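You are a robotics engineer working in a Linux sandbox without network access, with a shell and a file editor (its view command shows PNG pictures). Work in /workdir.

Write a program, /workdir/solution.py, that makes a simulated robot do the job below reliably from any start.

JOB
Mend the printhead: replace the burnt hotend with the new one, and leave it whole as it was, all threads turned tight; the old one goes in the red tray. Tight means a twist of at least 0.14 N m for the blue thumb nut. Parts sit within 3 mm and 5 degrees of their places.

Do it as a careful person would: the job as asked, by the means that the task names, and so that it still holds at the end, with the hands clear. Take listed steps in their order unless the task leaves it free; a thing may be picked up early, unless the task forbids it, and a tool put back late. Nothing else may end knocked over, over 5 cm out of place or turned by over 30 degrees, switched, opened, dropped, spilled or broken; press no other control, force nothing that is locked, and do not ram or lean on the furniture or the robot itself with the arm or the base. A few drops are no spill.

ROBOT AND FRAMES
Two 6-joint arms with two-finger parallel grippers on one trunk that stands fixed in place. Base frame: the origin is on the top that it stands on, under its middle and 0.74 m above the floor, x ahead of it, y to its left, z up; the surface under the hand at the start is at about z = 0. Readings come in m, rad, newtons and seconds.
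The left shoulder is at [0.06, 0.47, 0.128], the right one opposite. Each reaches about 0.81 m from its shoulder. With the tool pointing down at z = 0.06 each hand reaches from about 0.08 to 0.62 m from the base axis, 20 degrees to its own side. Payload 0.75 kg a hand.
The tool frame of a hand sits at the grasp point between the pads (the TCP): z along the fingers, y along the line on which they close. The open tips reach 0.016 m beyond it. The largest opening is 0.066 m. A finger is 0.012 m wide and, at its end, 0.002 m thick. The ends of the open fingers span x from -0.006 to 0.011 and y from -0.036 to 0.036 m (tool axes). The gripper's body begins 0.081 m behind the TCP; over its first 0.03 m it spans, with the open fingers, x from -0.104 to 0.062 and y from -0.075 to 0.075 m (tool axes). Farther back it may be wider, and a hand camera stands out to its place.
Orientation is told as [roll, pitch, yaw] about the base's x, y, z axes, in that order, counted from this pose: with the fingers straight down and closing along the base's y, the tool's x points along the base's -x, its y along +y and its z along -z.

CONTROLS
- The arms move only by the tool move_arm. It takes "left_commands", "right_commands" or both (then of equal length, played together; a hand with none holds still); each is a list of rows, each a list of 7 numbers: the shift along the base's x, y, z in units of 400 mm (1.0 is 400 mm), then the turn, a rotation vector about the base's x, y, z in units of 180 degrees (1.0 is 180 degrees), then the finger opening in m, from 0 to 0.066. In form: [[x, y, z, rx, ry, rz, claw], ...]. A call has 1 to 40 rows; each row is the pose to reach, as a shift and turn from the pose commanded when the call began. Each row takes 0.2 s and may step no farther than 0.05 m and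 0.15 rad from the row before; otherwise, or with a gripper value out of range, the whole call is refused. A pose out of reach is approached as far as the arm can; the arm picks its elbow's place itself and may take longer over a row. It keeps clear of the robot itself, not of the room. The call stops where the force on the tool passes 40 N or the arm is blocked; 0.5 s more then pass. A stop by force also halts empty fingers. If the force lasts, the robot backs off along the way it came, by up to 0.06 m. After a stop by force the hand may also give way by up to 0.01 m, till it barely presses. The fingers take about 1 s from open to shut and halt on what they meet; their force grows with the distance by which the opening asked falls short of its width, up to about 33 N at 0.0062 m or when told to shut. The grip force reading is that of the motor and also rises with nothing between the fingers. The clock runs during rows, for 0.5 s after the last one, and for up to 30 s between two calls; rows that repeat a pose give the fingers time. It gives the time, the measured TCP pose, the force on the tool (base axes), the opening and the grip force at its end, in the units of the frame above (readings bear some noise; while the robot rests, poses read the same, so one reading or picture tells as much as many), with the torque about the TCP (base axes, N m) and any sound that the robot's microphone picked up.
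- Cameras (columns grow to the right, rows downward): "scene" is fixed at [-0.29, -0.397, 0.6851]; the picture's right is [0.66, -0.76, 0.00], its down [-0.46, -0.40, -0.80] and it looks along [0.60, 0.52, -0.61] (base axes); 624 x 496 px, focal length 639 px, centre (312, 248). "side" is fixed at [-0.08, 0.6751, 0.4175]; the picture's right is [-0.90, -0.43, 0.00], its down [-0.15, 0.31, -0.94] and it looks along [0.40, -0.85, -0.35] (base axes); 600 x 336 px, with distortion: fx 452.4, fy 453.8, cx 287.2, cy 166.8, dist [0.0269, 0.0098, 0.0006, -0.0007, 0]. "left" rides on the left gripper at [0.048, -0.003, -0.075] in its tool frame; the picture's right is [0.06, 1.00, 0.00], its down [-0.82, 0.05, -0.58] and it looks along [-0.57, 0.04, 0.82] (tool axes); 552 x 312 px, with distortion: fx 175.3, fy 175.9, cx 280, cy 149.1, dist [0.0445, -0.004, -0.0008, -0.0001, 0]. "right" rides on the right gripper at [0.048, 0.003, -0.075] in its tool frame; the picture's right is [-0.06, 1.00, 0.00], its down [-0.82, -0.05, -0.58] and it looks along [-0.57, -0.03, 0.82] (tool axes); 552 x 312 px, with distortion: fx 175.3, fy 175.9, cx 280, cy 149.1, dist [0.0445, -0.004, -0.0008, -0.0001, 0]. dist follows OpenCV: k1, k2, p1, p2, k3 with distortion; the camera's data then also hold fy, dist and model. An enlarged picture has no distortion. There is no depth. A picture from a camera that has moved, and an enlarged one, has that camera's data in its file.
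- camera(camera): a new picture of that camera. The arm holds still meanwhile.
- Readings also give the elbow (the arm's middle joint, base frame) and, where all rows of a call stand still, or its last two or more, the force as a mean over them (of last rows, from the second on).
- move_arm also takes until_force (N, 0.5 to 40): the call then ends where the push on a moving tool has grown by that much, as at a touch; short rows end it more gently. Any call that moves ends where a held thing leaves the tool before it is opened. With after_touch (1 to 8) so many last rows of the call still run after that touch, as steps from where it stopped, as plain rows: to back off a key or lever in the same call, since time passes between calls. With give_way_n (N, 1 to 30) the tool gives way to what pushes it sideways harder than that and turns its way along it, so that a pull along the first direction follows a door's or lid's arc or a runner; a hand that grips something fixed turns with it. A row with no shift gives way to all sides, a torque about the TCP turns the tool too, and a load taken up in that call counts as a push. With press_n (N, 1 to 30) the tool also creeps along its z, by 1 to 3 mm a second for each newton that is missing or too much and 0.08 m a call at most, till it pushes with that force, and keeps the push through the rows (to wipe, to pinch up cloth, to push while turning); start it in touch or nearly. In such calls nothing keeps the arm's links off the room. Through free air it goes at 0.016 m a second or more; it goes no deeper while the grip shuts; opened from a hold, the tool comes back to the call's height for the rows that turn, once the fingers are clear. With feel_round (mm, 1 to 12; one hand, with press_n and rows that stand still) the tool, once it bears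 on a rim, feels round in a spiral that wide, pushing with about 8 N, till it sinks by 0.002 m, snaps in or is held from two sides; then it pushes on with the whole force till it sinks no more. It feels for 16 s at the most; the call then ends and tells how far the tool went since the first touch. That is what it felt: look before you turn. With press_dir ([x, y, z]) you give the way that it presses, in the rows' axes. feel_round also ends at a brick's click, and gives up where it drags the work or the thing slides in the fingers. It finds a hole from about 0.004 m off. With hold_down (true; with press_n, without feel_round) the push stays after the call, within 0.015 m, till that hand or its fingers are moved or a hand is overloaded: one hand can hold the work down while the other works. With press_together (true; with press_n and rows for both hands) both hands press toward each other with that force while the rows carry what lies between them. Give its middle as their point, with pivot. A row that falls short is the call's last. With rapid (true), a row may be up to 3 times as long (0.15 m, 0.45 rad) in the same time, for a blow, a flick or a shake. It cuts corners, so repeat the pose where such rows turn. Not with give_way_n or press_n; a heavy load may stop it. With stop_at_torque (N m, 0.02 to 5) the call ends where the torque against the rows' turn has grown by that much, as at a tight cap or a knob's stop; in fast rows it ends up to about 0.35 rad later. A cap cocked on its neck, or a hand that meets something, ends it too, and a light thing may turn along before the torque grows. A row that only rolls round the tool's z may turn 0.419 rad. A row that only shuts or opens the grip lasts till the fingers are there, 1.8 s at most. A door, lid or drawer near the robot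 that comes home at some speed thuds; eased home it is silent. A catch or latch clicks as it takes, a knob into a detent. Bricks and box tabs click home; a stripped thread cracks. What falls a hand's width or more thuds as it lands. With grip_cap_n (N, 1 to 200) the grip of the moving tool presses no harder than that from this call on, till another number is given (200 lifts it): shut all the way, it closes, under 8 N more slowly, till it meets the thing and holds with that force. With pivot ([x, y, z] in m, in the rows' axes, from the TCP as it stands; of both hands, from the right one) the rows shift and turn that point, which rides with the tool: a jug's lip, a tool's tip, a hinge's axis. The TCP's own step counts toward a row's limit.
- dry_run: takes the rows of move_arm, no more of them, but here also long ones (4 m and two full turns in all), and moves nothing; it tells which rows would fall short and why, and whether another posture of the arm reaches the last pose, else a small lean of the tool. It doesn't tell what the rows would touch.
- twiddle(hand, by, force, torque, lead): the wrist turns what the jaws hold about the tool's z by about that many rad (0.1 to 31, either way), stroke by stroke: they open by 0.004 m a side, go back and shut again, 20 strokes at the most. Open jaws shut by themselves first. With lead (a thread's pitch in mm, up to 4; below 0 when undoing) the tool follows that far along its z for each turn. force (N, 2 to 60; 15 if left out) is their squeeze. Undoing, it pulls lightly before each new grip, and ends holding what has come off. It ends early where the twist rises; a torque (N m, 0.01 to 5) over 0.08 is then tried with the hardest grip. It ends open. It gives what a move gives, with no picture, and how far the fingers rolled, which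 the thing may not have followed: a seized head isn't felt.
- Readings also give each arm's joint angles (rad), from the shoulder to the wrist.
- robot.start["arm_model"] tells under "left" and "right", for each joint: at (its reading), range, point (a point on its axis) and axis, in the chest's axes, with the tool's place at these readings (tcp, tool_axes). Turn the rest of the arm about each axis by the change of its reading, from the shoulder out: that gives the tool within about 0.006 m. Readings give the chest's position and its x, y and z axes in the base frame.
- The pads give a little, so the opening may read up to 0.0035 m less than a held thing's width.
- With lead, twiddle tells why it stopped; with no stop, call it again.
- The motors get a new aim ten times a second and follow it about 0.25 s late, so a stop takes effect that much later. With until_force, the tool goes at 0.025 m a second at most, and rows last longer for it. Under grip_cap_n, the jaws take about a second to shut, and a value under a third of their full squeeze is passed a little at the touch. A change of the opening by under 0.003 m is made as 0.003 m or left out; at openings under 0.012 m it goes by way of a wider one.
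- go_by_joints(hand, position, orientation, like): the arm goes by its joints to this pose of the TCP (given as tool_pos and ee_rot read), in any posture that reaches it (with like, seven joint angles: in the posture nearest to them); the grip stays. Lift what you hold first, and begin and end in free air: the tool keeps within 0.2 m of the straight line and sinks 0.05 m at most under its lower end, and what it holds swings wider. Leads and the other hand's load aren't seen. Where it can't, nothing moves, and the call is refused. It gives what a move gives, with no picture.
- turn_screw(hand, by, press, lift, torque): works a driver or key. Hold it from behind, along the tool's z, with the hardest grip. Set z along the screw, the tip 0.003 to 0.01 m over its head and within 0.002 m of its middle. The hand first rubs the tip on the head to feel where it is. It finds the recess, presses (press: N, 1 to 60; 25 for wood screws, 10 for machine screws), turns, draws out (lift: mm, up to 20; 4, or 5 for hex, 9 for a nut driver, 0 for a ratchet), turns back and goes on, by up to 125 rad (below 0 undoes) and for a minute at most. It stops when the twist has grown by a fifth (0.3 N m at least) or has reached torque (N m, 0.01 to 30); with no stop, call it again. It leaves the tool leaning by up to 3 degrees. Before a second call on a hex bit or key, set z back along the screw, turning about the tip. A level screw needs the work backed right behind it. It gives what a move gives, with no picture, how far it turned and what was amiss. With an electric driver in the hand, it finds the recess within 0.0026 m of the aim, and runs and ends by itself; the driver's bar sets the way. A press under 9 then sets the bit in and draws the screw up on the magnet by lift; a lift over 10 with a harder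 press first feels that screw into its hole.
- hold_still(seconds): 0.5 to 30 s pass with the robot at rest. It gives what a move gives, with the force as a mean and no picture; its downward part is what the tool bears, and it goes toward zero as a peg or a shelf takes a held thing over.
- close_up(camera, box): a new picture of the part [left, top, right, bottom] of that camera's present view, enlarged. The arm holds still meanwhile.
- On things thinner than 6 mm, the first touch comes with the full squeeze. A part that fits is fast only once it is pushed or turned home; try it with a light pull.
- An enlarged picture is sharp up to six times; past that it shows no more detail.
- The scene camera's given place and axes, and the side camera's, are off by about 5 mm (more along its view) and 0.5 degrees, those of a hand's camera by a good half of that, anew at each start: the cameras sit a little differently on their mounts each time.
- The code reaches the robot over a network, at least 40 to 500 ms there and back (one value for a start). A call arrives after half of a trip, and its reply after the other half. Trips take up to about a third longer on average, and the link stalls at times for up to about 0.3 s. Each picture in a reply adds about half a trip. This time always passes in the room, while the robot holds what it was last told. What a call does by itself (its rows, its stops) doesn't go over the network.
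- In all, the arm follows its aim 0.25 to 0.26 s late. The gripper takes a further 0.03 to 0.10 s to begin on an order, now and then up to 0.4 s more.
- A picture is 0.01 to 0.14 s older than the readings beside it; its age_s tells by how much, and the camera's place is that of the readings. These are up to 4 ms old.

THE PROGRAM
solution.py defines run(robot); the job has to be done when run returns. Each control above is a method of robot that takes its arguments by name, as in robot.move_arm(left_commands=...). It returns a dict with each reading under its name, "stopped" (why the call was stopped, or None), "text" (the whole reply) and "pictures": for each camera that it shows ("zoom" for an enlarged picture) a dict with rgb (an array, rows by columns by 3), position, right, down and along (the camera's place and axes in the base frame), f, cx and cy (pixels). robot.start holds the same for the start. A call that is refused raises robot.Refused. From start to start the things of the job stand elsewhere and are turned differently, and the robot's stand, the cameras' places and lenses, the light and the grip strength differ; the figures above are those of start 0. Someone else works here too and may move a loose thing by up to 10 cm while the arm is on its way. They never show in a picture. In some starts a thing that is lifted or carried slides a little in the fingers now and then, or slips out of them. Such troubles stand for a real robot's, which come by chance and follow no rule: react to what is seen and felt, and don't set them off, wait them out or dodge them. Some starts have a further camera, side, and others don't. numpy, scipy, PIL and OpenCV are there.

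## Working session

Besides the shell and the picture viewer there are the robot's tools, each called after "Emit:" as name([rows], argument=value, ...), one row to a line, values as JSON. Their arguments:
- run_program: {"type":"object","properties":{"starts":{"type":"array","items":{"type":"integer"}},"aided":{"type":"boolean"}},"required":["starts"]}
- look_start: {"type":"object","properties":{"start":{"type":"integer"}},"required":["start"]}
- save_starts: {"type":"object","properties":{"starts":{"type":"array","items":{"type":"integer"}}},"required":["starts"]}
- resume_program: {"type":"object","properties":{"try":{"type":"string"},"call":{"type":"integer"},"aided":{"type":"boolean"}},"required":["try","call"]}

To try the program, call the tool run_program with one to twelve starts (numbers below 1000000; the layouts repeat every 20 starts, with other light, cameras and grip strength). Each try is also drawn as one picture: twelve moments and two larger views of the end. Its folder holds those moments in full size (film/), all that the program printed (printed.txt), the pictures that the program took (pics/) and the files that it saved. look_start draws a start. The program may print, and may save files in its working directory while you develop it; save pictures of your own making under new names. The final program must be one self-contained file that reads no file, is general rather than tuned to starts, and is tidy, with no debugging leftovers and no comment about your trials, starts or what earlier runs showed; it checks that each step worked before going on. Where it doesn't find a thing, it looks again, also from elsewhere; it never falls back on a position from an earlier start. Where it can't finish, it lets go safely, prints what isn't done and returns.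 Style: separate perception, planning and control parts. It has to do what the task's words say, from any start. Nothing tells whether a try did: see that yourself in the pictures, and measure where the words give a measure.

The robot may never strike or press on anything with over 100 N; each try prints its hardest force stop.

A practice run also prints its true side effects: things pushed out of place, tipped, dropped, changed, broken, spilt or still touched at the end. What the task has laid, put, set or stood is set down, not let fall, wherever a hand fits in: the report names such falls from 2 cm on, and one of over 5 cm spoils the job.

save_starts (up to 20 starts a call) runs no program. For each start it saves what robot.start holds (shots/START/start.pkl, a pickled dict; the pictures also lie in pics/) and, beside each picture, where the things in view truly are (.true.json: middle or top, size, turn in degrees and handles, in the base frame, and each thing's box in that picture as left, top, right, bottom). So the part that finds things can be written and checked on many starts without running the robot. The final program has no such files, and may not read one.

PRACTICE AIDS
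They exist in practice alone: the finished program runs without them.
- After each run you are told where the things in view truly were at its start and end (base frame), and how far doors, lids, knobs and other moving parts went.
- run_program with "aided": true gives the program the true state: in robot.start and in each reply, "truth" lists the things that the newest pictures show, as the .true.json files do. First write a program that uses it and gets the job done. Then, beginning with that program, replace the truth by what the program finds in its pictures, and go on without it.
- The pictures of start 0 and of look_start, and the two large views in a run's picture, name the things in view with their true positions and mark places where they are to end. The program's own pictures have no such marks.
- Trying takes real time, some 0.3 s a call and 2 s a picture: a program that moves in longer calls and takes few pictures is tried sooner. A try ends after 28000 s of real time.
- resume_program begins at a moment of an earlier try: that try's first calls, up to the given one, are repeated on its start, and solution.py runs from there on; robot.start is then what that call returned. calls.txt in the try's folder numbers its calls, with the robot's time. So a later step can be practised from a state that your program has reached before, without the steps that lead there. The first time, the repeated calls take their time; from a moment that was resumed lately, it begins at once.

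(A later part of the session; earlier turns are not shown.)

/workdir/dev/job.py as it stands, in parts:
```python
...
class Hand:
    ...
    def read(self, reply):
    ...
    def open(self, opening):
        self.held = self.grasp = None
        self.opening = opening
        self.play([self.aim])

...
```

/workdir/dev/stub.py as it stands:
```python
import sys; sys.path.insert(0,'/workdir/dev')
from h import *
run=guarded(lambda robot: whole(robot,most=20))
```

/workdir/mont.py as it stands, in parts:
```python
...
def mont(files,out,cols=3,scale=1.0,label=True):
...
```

View /workdir/runs/037_start304/film.png

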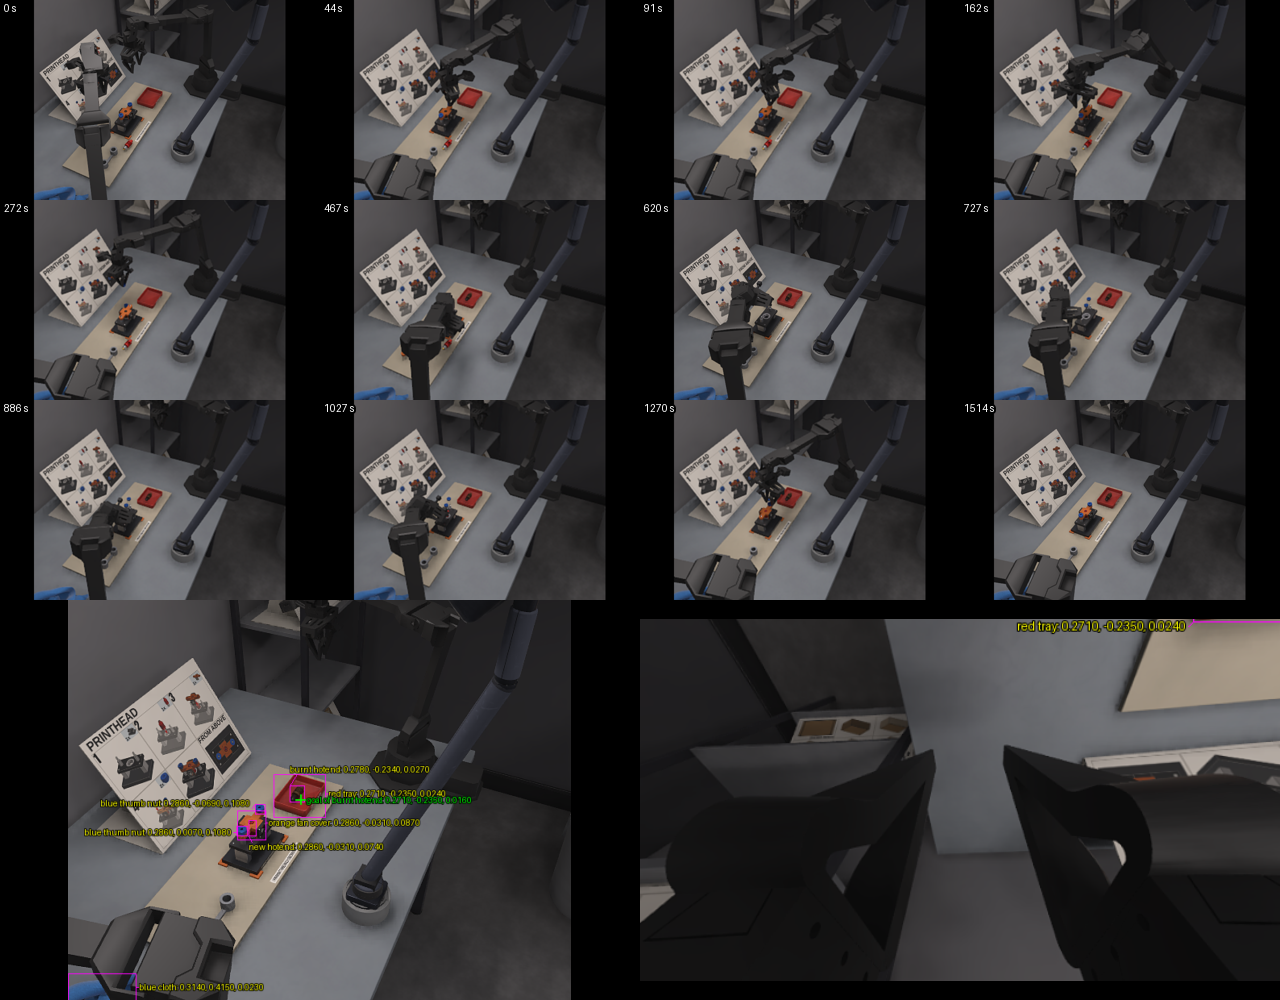

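View /workdir/runs/037_start303/film.png

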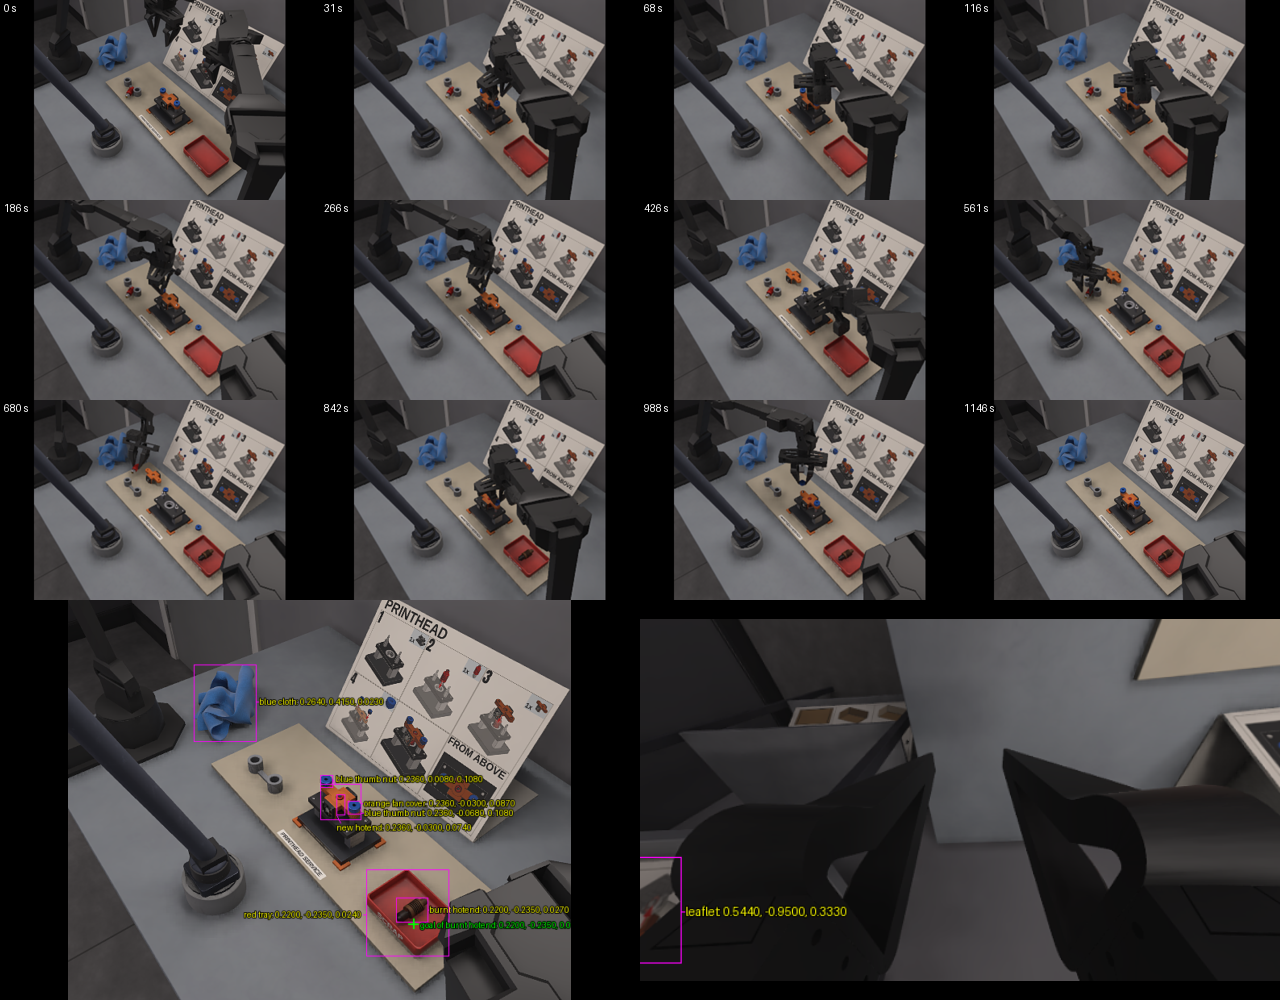

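```bash
cd /workdir; ls runs/037_start304/pics | wc -l; ls runs/037_start304/pics | head -8; cat runs/037_start304/printed.txt; awk '{print $4}' runs/037_start304/calls.txt | sort | uniq -c; cat mont.py
```

```text
1366
000_left.json
000_left.png
000_right.json
000_right.png
000_scene.json
000_scene.png
000_side.json
000_side.png
Trouble: the new hotend slid in the fingers.
Trouble: the new hotend slid in the fingers.
Trouble: the new hotend slid in the fingers.
Trouble: the new hotend slid in the fingers.
Trouble: the new hotend slid in the fingers.
The hotend is replaced, the cover is on and both nuts are tight.
    203 camera
    476 close_up
      2 go_by_joints
    634 move_arm
import sys
from PIL import Image, ImageDraw
def mont(files,out,cols=3,scale=1.0,label=True):
    ims=[Image.open(f).convert('RGB') if isinstance(f,str) else f for f in files]
    if scale!=1: ims=[im.resize((int(im.width*scale),int(im.height*scale)),Image.LANCZOS) for im in ims]
    w=max(i.width for i in ims);h=max(i.height for i in ims)
    rows=(len(ims)+cols-1)//cols
    W=Image.new('RGB',(w*min(cols,len(ims)),h*rows))
    d=ImageDraw.Draw(W)
    for i,im in enumerate(ims):
        W.paste(im,(w*(i%cols),h*(i//cols)))
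        if label and isinstance(files[i],str): d.text((w*(i%cols)+3,h*(i//cols)+3),files[i].split('/')[-1],fill=(255,255,0))
    W.save(out)
if __name__=='__main__':
    mont(sys.argv[4:],sys.argv[1],int(sys.argv[2]),float(sys.argv[3]))
```

```bash
cd /workdir; python3 - <<'E'
import glob,os
calls=[l.split() for l in open('runs/037_start304/calls.txt')]
pics=sorted(glob.glob('runs/037_start304/pics/*.png'))
print([os.path.basename(p) for p in pics[:14]], len(pics))
print([c for c in calls if c[3] in('camera','close_up')][:10])
E
```

```text
['000_left.png', '000_right.png', '000_scene.png', '000_side.png', '003_scene.png', '004_zoom.png', '005_scene.png', '006_zoom.png', '007_scene.png', '008_zoom.png', '011_zoom.png', '012_right.png', '015_right.png', '016_zoom.png'] 683
[['3', '4.4', 's', 'camera'], ['4', '9.0', 's', 'close_up'], ['5', '9.3', 's', 'camera'], ['6', '11.2', 's', 'close_up'], ['7', '11.5', 's', 'camera'], ['8', '13.8', 's', 'close_up'], ['10', '19.4', 's', 'close_up'], ['11', '19.7', 's', 'camera'], ['13', '24.8', 's', 'camera'], ['14', '25.0', 's', 'close_up']]
```

```bash
cd /workdir; python3 - <<'E'
import glob,os,json,sys
from mont import mont
from PIL import Image, ImageDraw
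calls=[l.split() for l in open('runs/037_start304/calls.txt')]
pc=[c for c in calls if c[3] in('camera','close_up')]
pics=sorted(glob.glob('runs/037_start304/pics/*.png'),key=lambda p:int(os.path.basename(p).split('_')[0]))[4:]
print(len(pc),len(pics))
sel=[]
for i,(c,p) in enumerate(zip(pc,pics)):
    if 540<float(c[1])<1060 and p.endswith('left.png') and pics[i+1].endswith('zoom.png') and pics[i+2].endswith('zoom.png'): sel.append((c[1],pics[i+1],pics[i+2]))
print(len(sel),[s[0] for s in sel])
import numpy as np
def g(p,t):
    im=Image.open(p).convert('RGB'); a=(np.asarray(im)/255.)**.65*255; im=Image.fromarray(a.astype('uint8')); w,h=im.size
    im=im.crop(((w-h)//2,0,(w+h)//2,h)).resize((200,200),Image.LANCZOS); ImageDraw.Draw(im).text((3,3),t,fill=(255,255,0)); return im
mont([g(s[2],s[0]) for s in sel[:48]],'view/a.png',8,1.0)
mont([g(s[1],s[0]) for s in sel[:48]],'view/b.png',8,1.0)
E
```

```text
679 679
87 ['540.4', '543.4', '546.1', '552.4', '561.8', '572.8', '577.5', '580.2', '589.5', '594.8', '605.7', '610.4', '615.1', '619.1', '625.1', '627.9', '630.9', '639.3', '642.2', '645.0', '654.3', '657.2', '661.9', '666.7', '674.2', '727.6', '732.2', '735.0', '738.9', '776.3', '780.4', '785.4', '791.8', '796.4', '799.1', '804.4', '820.5', '826.0', '830.5', '841.7', '844.7', '847.2', '853.5', '856.4', '861.0', '863.6', '870.8', '880.1', '885.9', '890.6', '895.3', '900.0', '902.3', '906.5', '912.5', '915.5', '918.2', '921.4', '924.1', '928.1', '934.0', '937.2', '939.9', '943.0', '945.7', '948.4', '952.7', '962.0', '965.6', '970.1', '974.4', '980.4', '983.1', '985.8', '991.0', '993.8', '996.5', '1003.8', '1006.7', '1011.4', '1016.2', '1021.0', '1023.1', '1032.8', '1042.3', '1053.7', '1058.5']
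```

View /workdir/view/a.png

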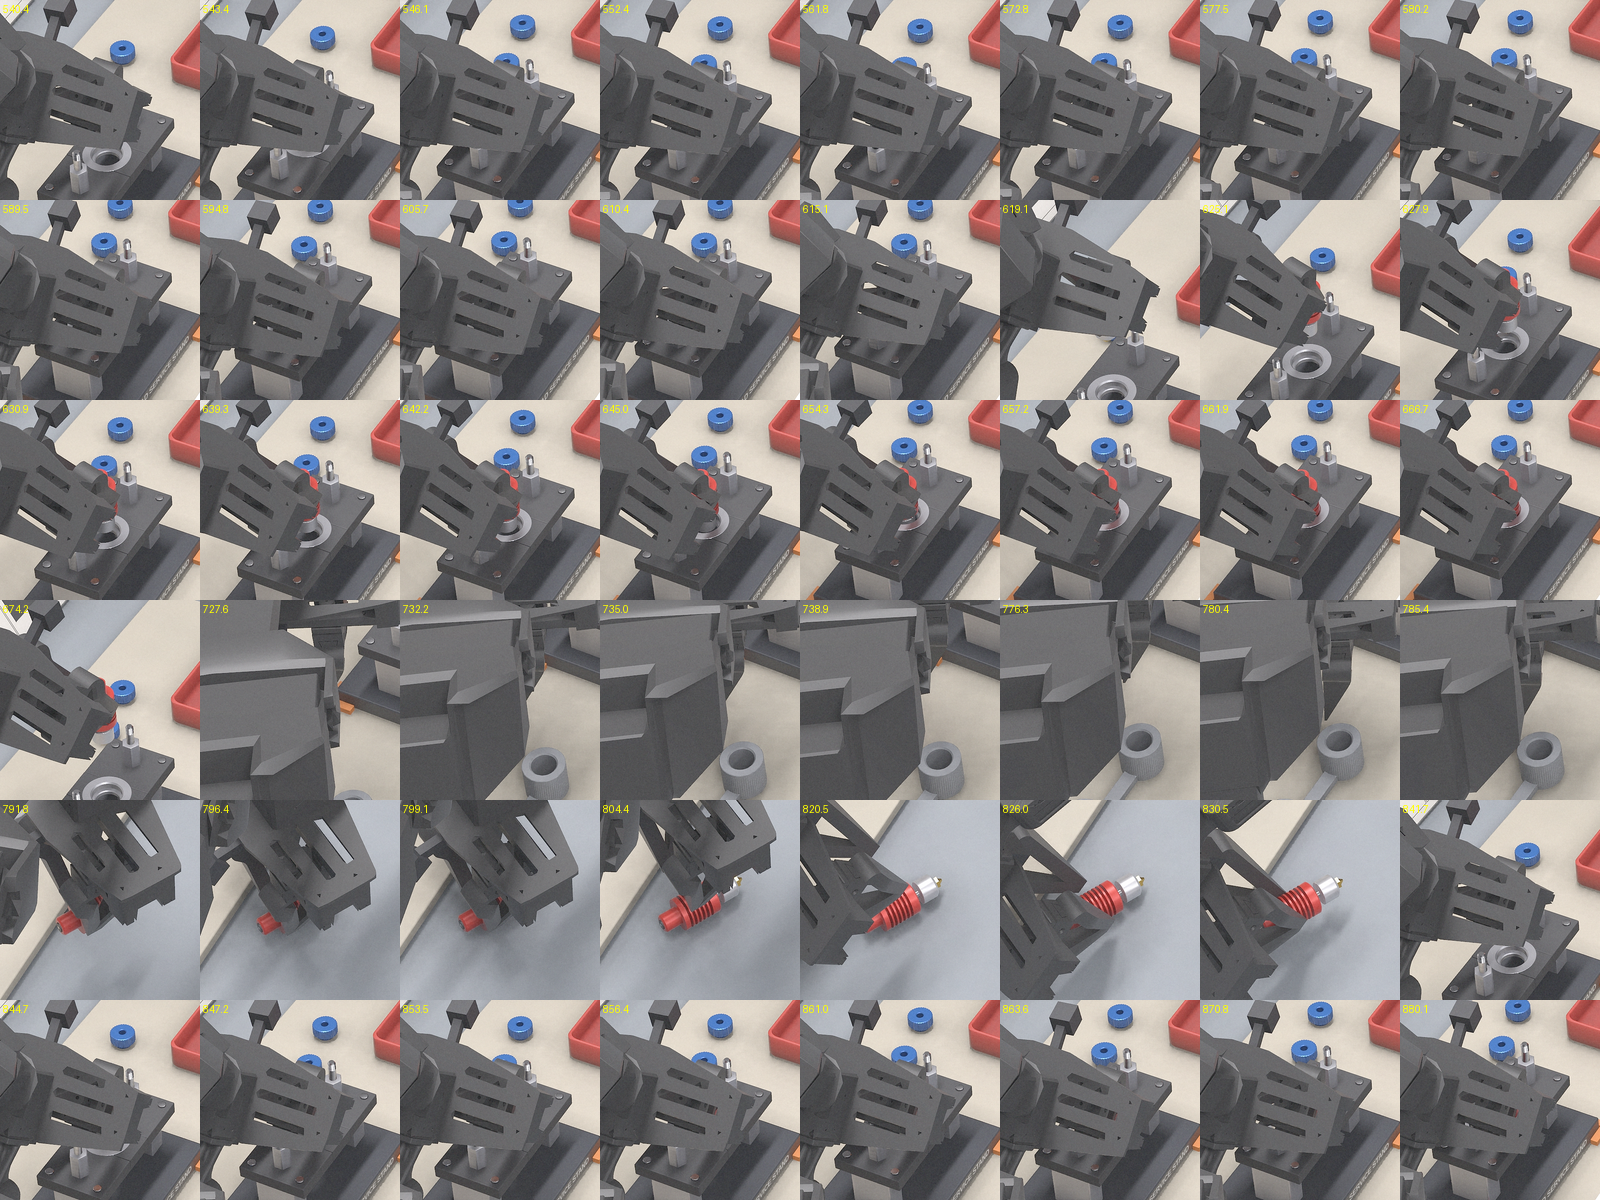

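View /workdir/view/b.png

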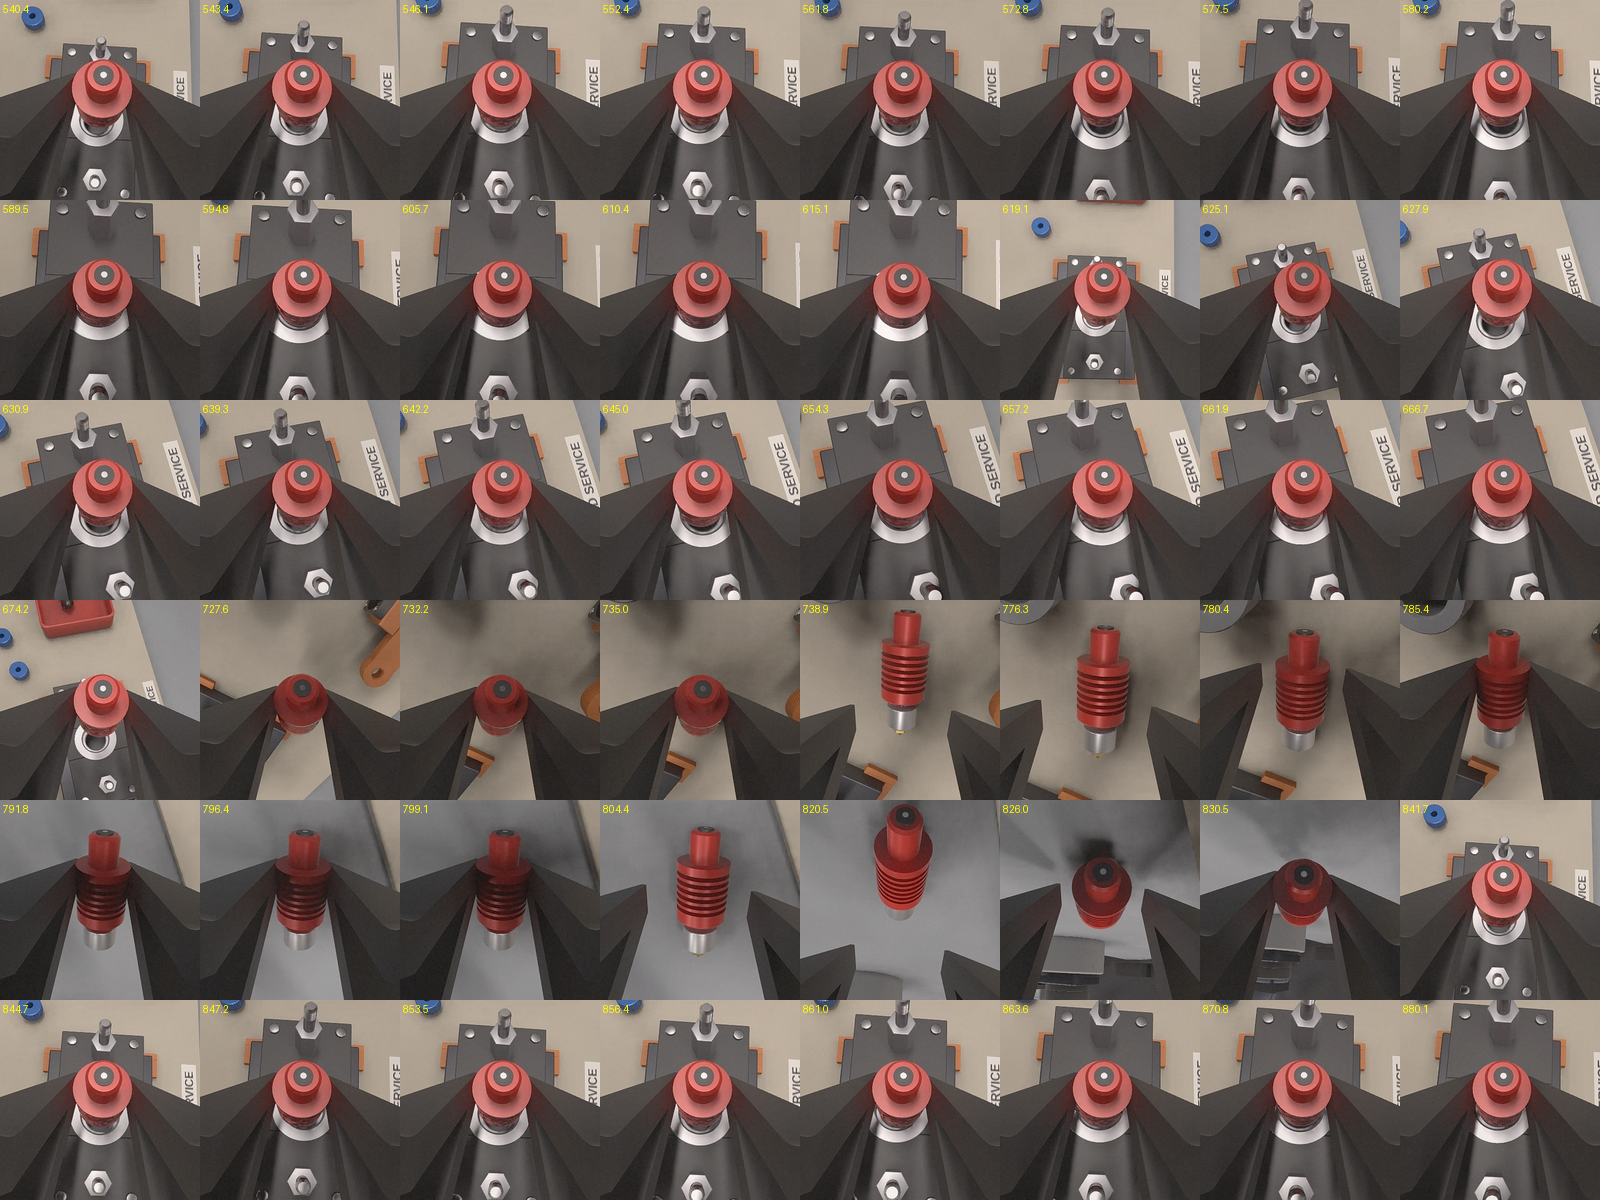

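```bash
cd /workdir
cp solution.py /workdir/dev/final_037.py; cp dev/stub.py solution.py; cat dev/lg.sh
```

```text
#!/bin/bash
# lg.sh run from to : compact log
awk -v a=${2:-0} -v b=${3:-99999} '($1+0>=a && $1+0<=b && $1 ~ /^[0-9]+$/) || /^[A-Za-z.]*(Error|Trouble|Refused)/ || /line [0-9]+, in/' /workdir/runs/$1/log.txt | sed -E 's/ +/ /g; s/\[ /[/g; s/ cpu [0-9.]+//; s/ ?57\.[0-9]\]/]/; s/look //; s/bench //; s/thumb //; s/, /\//g; s/File "[^"]*"//' | cut -c1-190
```

Emit:
run_program(starts=[304,303], aided=true)

```text
start 304: the program ran to its end; ended at 1072 s after 862 calls; force stops 0; side effects: none; picture: runs/038_start304/film.png
truly, at the start (base frame, m): new hotend middle [0.22, 0.076, 0.023], turned -7.0 degrees; orange fan cover middle [0.285, -0.03, 0.087], turned -90.0 degrees; blue thumb nut middle [0.285, 0.008, 0.108], turned -90.0 degrees; blue thumb nut middle [0.285, -0.068, 0.108], turned -90.0 degrees; burnt hotend middle [0.285, -0.03, 0.074], turned -90.0 degrees; head scrap top [0.27, -0.235, 0.016], turned -90.0 degrees; printhead middle [0.285, -0.03, 0.06], turned -90.0 degrees; red tray middle [0.27, -0.235, 0.024], turned -90.0 degrees; printhead kit board middle [0.3, -0.03, 0.019], turned -90.0 degrees; leaflet middle [0.575, -0.145, 0.133], turned -88.0 degrees; blue cloth middle [0.314, 0.415, 0.023], its own corners [[0.237, 0.439, 0.001], [0.244, 0.326, 0.007], [0.391, 0.449, 0.001], [0.298, 0.476, 0.018]], 21% lying open
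truly, at the end (base frame, m): new hotend middle [0.285, -0.03, 0.074], turned -9.0 degrees; orange fan cover middle [0.285, -0.03, 0.087], turned -90.0 degrees; blue thumb nut middle [0.285, 0.008, 0.108], turned 82.0 degrees; blue thumb nut middle [0.285, -0.068, 0.108], turned 105.0 degrees; burnt hotend middle [0.278, -0.235, 0.027], turned -1.0 degrees; head scrap top [0.27, -0.235, 0.016], turned -90.0 degrees; blue cloth middle [0.314, 0.415, 0.023], its own corners [[0.237, 0.439, 0.001], [0.244, 0.326, 0.007], [0.391, 0.449, 0.001], [0.298, 0.476, 0.018]], 21% lying open; red tray middle [0.27, -0.235, 0.024], turned -90.0 degrees
Trouble: the new hotend is not where it was expected.
The hotend is replaced, the cover is on and both nuts are tight.

start 303: the program ran to its end; ended at 1167 s after 833 calls; force stops 0; side effects: none; picture: runs/038_start303/film.png
truly, at the start (base frame, m): new hotend middle [0.18, 0.147, 0.023], turned 121.0 degrees; orange fan cover middle [0.235, -0.03, 0.087], turned -90.0 degrees; blue thumb nut middle [0.235, 0.008, 0.108], turned -90.0 degrees; blue thumb nut middle [0.235, -0.068, 0.108], turned -90.0 degrees; burnt hotend middle [0.235, -0.03, 0.074], turned -90.0 degrees; head scrap top [0.22, -0.235, 0.016], turned -90.0 degrees; red tray middle [0.22, -0.235, 0.024], turned -90.0 degrees; printhead middle [0.235, -0.03, 0.06], turned -90.0 degrees; printhead kit board middle [0.25, -0.03, 0.019], turned -90.0 degrees; leaflet middle [0.506, 0.024, 0.133], turned -88.0 degrees; blue cloth middle [0.264, 0.415, 0.023], its own corners [[0.187, 0.439, 0.001], [0.194, 0.326, 0.007], [0.341, 0.449, 0.001], [0.248, 0.476, 0.018]], 21% lying open
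truly, at the end (base frame, m): new hotend middle [0.235, -0.03, 0.074], turned 15.0 degrees; orange fan cover middle [0.235, -0.029, 0.087], turned -90.0 degrees; blue thumb nut middle [0.235, 0.009, 0.108], turned -73.0 degrees; blue thumb nut middle [0.235, -0.067, 0.108], turned 100.0 degrees; burnt hotend middle [0.219, -0.228, 0.027], turned 89.0 degrees; head scrap top [0.22, -0.235, 0.016], turned -90.0 degrees; blue cloth middle [0.264, 0.415, 0.023], its own corners [[0.187, 0.439, 0.001], [0.194, 0.326, 0.007], [0.341, 0.449, 0.001], [0.248, 0.476, 0.018]], 21% lying open; red tray middle [0.22, -0.235, 0.024], turned -90.0 degrees; leaflet middle [0.544, -0.95, 0.333], turned -90.0 degrees
Trouble: the arm stopped: stopped in row 6 (left hand): the held thing left the tool; the commanded pose is now the measured one.
The hotend is replaced, the cover is on and both nuts are tight.
```

```bash
cd /workdir; cp dev/final_037.py solution.py; grep -n "==\|TROUBLE" runs/038_start304/log.txt | cut -c1-150; a=$(grep "== build_in new" runs/038_start304/log.txt | head -1 | awk '{print $1}'); b=$(grep "== build_in fan" runs/038_start304/log.txt | head -1 | awk '{print $1}'); dev/lg.sh 038_start304 $a $b
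```

```text
5:   8     4 == put_aside thumb nut
24: 113   151 == put_aside thumb nut
42: 219   294 == put_aside fan cover
51: 258   371 == scrap burnt hotend
60: 301   428 == build_in new hotend
63: 308   463 TROUBLE the new hotend is not where it was expected
66: 310   463 TROUBLE the new hotend is not where it was expected
68: 319   472 == build_in new hotend
92: 437   618 == build_in fan cover
103: 484   666 == screw_on thumb nut
128: 640   837 == screw_on thumb nut
 301 428 == build_in new hotend
 301 428 <reach> left new hotend lean 5 wrist az 83 cam up open 36
 304 458 l (145/179) corr 5.2 w45.0
 308 463 TROUBLE the new hotend is not where it was expected
 308 463 l (302/318) corr 1.4 | new hotend [(4/113)/(2/54)] at [-60.6 105.9 10.9] z[-7.4 -56.8 0. ] T[-57 136 11] y-8 t90 tool [-12.3 4.2 56.5] w36.0
 310 463 <find> new hotend left True [222.6 104.4 22.9] [-8.2 -56.7 0. ]
 310 463 TROUBLE the new hotend is not where it was expected
 313 472 <recover>
 319 472 == build_in new hotend
 319 472 <reach> left new hotend lean 0 wrist az -79 cam up open 36
 323 500 l (199/243) corr 1.6 | new hotend [(107/110)/(15/15)] at [-56.4 135.2 10.1] z[-8.4 -56.7 -0. ] T[-57 136 11] y-8 t90 tool [11.2 3. 50.7] w36.0
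 328 504 l (198/262) corr 0.7 | new hotend [(119/121)/(0/0)] at [-56.7 135.6 10.8] z[-8.2 -56.7 0.5] T[-57 136 11] y-8 t90 tool [14. -1. 13.7] w36.0
 334 508 l (196/232) corr 0.4 | new hotend [(87/87)/(0/0)] at [-57.8 138.7 27.6] z[-8.3 -56.7 -0.2] T[-58 139 28] y-7 t90 tool [12.6 0.1 10. ] w20.4
 338 518 l (169/178) corr 0.6 | new hotend [(88/88)/(0/0)] at [19.3 145.3 62.9] z[29.5 49.1 0.3] T[18 145 63] y150 t90 tool [12.6 0.1 10.1] w20.4
 343 522 l (166/181) corr 0.9 | new hotend [(87/87)/(0/0)] at [19.5 144.3 18.7] z[28.9 49.5 0.5] T[19 144 19] y151 t90 tool [12.6 0.1 10.2] w20.4
 347 525 l (155/166) corr 0.4 | new hotend [(87/87)/(0/0)] at [18.6 144. 11. ] z[28.5 49.7 0.1] T[18 144 11] y151 t91 tool [12.6 0.1 10.1] w20.4
 352 530 l (167/176) corr 0.3 | new hotend [(110/112)/(0/0)] at [18.6 143.7 11. ] z[27.8 50.1 -0.1] T[18 143 11] y151 t90 tool [13.1 -2.5 40.4] w34.4
 359 536 <reach> left new hotend lean 40 wrist az 61 cam down open 36
 363 545 l (358/402) corr 1.5 | new hotend [(117/118)/(48/48)] at [19. 143.8 10.9] z[28. 50. -0.] T[18 143 11] y151 t90 tool [24.4 1.8 49.4] w34.4
 368 550 l (180/190) corr 0.7 | new hotend [(120/122)/(38/38)] at [19.1 143.8 10.8] z[28. 50. -0.] T[18 143 11] y151 t90 tool [-2.6 -0.6 21.3] w34.4
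 374 554 l (156/169) corr 0.1 | new hotend [(68/68)/(40/40)] at [18.3 144.1 27. ] z[27.7 50.2 -0.1] T[17 144 27] y151 t90 tool [-8.2 0.1 16.6] w20.4
 379 566 l (290/296) corr 0.9 | new hotend [(66/70)/(0/0)] at [-1. 1.3 119.5] z[0.4 0.1] T[-1 1 118] y-11 t0 tool [-7.6 0. 15.8] w20.4
 383 569 l (361/375) corr 0.2 | new hotend [(74/74)/(0/0)] at [0.4 -0.4 97.4] z[0.4 0.2] T[0 -1 96] y-11 t0 tool [-7.6 0. 15.8] w20.4
 387 572 l (378/410) corr 0.1 | new hotend [(75/77)/(0/0)] at [1.6 0.7 89.2] z[-0.1 0.3] T[1 0 88] y-10 t1 tool [-7.6 0.1 15.8] w20.4
 394 577 l (371/397) corr 0.4 | new hotend [(73/74)/(0/0)] at [0.2 -0.7 89. ] z[0. 0.3] T[0 -1 88] y-10 t1 tool [-7.6 0.1 15.8] w20.4
 398 580 l (386/426) corr 0.3 | new hotend [(69/71)/(0/0)] at [1. -0.4 80.6] z[0.1 0.2] T[1 -1 79] y-10 t0 tool [-7.6 0.1 15.8] w20.4
 402 583 l (389/429) corr 0.2 | new hotend [(77/77)/(0/0)] at [1.3 -1.9 77.6] z[0.1 -1.1] T[1 -2 77] y-9 t1 tool [-8.1 0.1 15.8] w20.4
 413 592 l (346/399) corr 0.2 | new hotend [(71/77)/(0/0)] at [-0.1 0.4 71.3] z[0. -0.9] T[0 0 70] y-9 t1 tool [-7.8 0. 15.6] w20.4
 417 596 l (355/411) corr 0.2 | new hotend [(41/50)/(0/0)] at [0.3 -0.1 65.5] z[-0.1 0.6] T[0 0 64] y-9 t0 tool [-7.6 0. 15.4] w20.4
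 421 600 l (351/404) corr 0.2 | new hotend [(35/45)/(0/0)] at [-0.4 -0.2 63.8] z[0.2 0.2] T[-1 0 63] y-9 t1 tool [-7.8 0.1 15.6] w20.4
 425 603 l (364/418) corr 0.1 | new hotend [(37/45)/(0/0)] at [-0.1 -0.3 63.1] z[-0. 1.] T[0 -1 62] y-9 t0 tool [-7.7 0. 15.6] w20.4
 430 607 l (370/410) corr 0.1 | new hotend [(66/71)/(0/0)] at [0. -0.3 63.2] z[-0. 1.] T[0 -1 62] y-9 t0 tool [-32.6 -2. 37.1] w34.4
 437 618 == build_in fan cover
 437 618 <reach> right fan cover lean 20 wrist az -59 cam up open 66
```

```bash
cd /workdir; cat dev/replay.py; python3 - <<'E'
import glob,os,json
pics=sorted(glob.glob('runs/037_start304/pics/*.png'),key=lambda p:int(os.path.basename(p).split('_')[0]))[4:]
calls=[l.split() for l in open('runs/037_start304/calls.txt')]
pc=[c for c in calls if c[3] in('camera','close_up')]
i=[k for k,c in enumerate(pc) if c[1]=='540.4'][0]
for k in range(i,i+3): print(pc[k],pics[k],open(pics[k][:-4]+'.json').read()[:700].replace('\n',' '))
E
```

```text
"""replay.py [-o] looks/NNNN.pkl ... : re-run logged looks with the present code"""
import h; from h import *
class Fake:
    def __init__(s,start,pics):
        s.start=start; s.Refused=Exception
        s.q=[{k:{**v,'rgb':cv2.imdecode(v['rgb'],cv2.IMREAD_COLOR)} for k,v in p.items()} for p in pics]
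    def camera(s,**k): return {'pictures':s.q.pop(0)}
    close_up=camera
def load(path):
    blob,pics,truth=pickle.load(open(path,'rb')); start=pickle.load(open(os.path.dirname(path)+'/../start.pkl','rb'))
    t=Tap(Fake(start,pics)); t.lasttruth=truth; t.note({'truth':truth})
    b,hands,cam,hand,part,leeway=h.loads(zlib.decompress(blob)); h.renew(b)
    for x in hands: x.__dict__.setdefault("sightings",[])
    e=Eyes(t,hands); e.bench,e.scene_camera=b,cam
    return e,hand,part,leeway
def replay(path,out=None):
    e,hand,part,leeway=load(path); b=e.bench; before=hand.tool; bad=''; t0=time.process_time()
    try: h._look(e,hand,part,leeway)
    except Trouble as x: bad=str(x)
    f=h.LAST[0]
    msg=f"{path.split('runs/')[-1].replace('/looks','')[:-4]} {f.support([b.board,b.stand],f.views[0])} corr {np.linalg.norm((hand.tool-before)[:3,3])/MM:.1f}"
    if part: msg+=f' | {part.name} {[f.support([part],v) for v in f.views]} {rel(b,part.pose)} {true_rel(part.name,(part.position-b.stand.position)/MM)}'
    if out: sheet(f,out)
    return ' '.join(msg.split()).replace('[ ','[')+f' {time.process_time()-t0:.1f}s '+bad,f
if __name__=='__main__':
    a=sys.argv[1:]; o='-o' in a
    for p in a:
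        if p!='-o': print(replay(p,f'/workdir/view/r{os.path.basename(p)[:4]}.jpg' if o else None)[0],flush=True)
['365', '540.4', 's', 'camera'] runs/037_start304/pics/404_left.png {"position": [0.2846, -0.0027, 0.2286], "right": [-0.9966, -0.0604, 0.0544], "down": [-0.069, 0.9827, -0.1717], "along": [-0.0431, -0.1749, -0.9836], "f": 175.3, "cx": 280.0, "cy": 149.1, "fy": 175.9, "dist": [0.0445, -0.004, -0.0008, -0.0001, 0], "model": "radial", "age_s": 0.044}
['366', '540.9', 's', 'close_up'] runs/037_start304/pics/405_zoom.png {"position": [0.2846, -0.0027, 0.2284], "right": [-0.9966, -0.0605, 0.0546], "down": [-0.0691, 0.9827, -0.1715], "along": [-0.0433, -0.1747, -0.9836], "f": 347.1, "cx": 282.3, "cy": 190.9, "age_s": 0.029}
['367', '541.1', 's', 'close_up'] runs/037_start304/pics/406_zoom.png {"position": [-0.2149, 0.6925, 0.9338], "right": [-0.9068, -0.4217, 0.0], "down": [-0.2783, 0.5984, -0.7513], "along": [0.3168, -0.6812, -0.66], "f": 4071.8, "cx": 825.9, "cy": 143.4, "age_s": 0.052}
```

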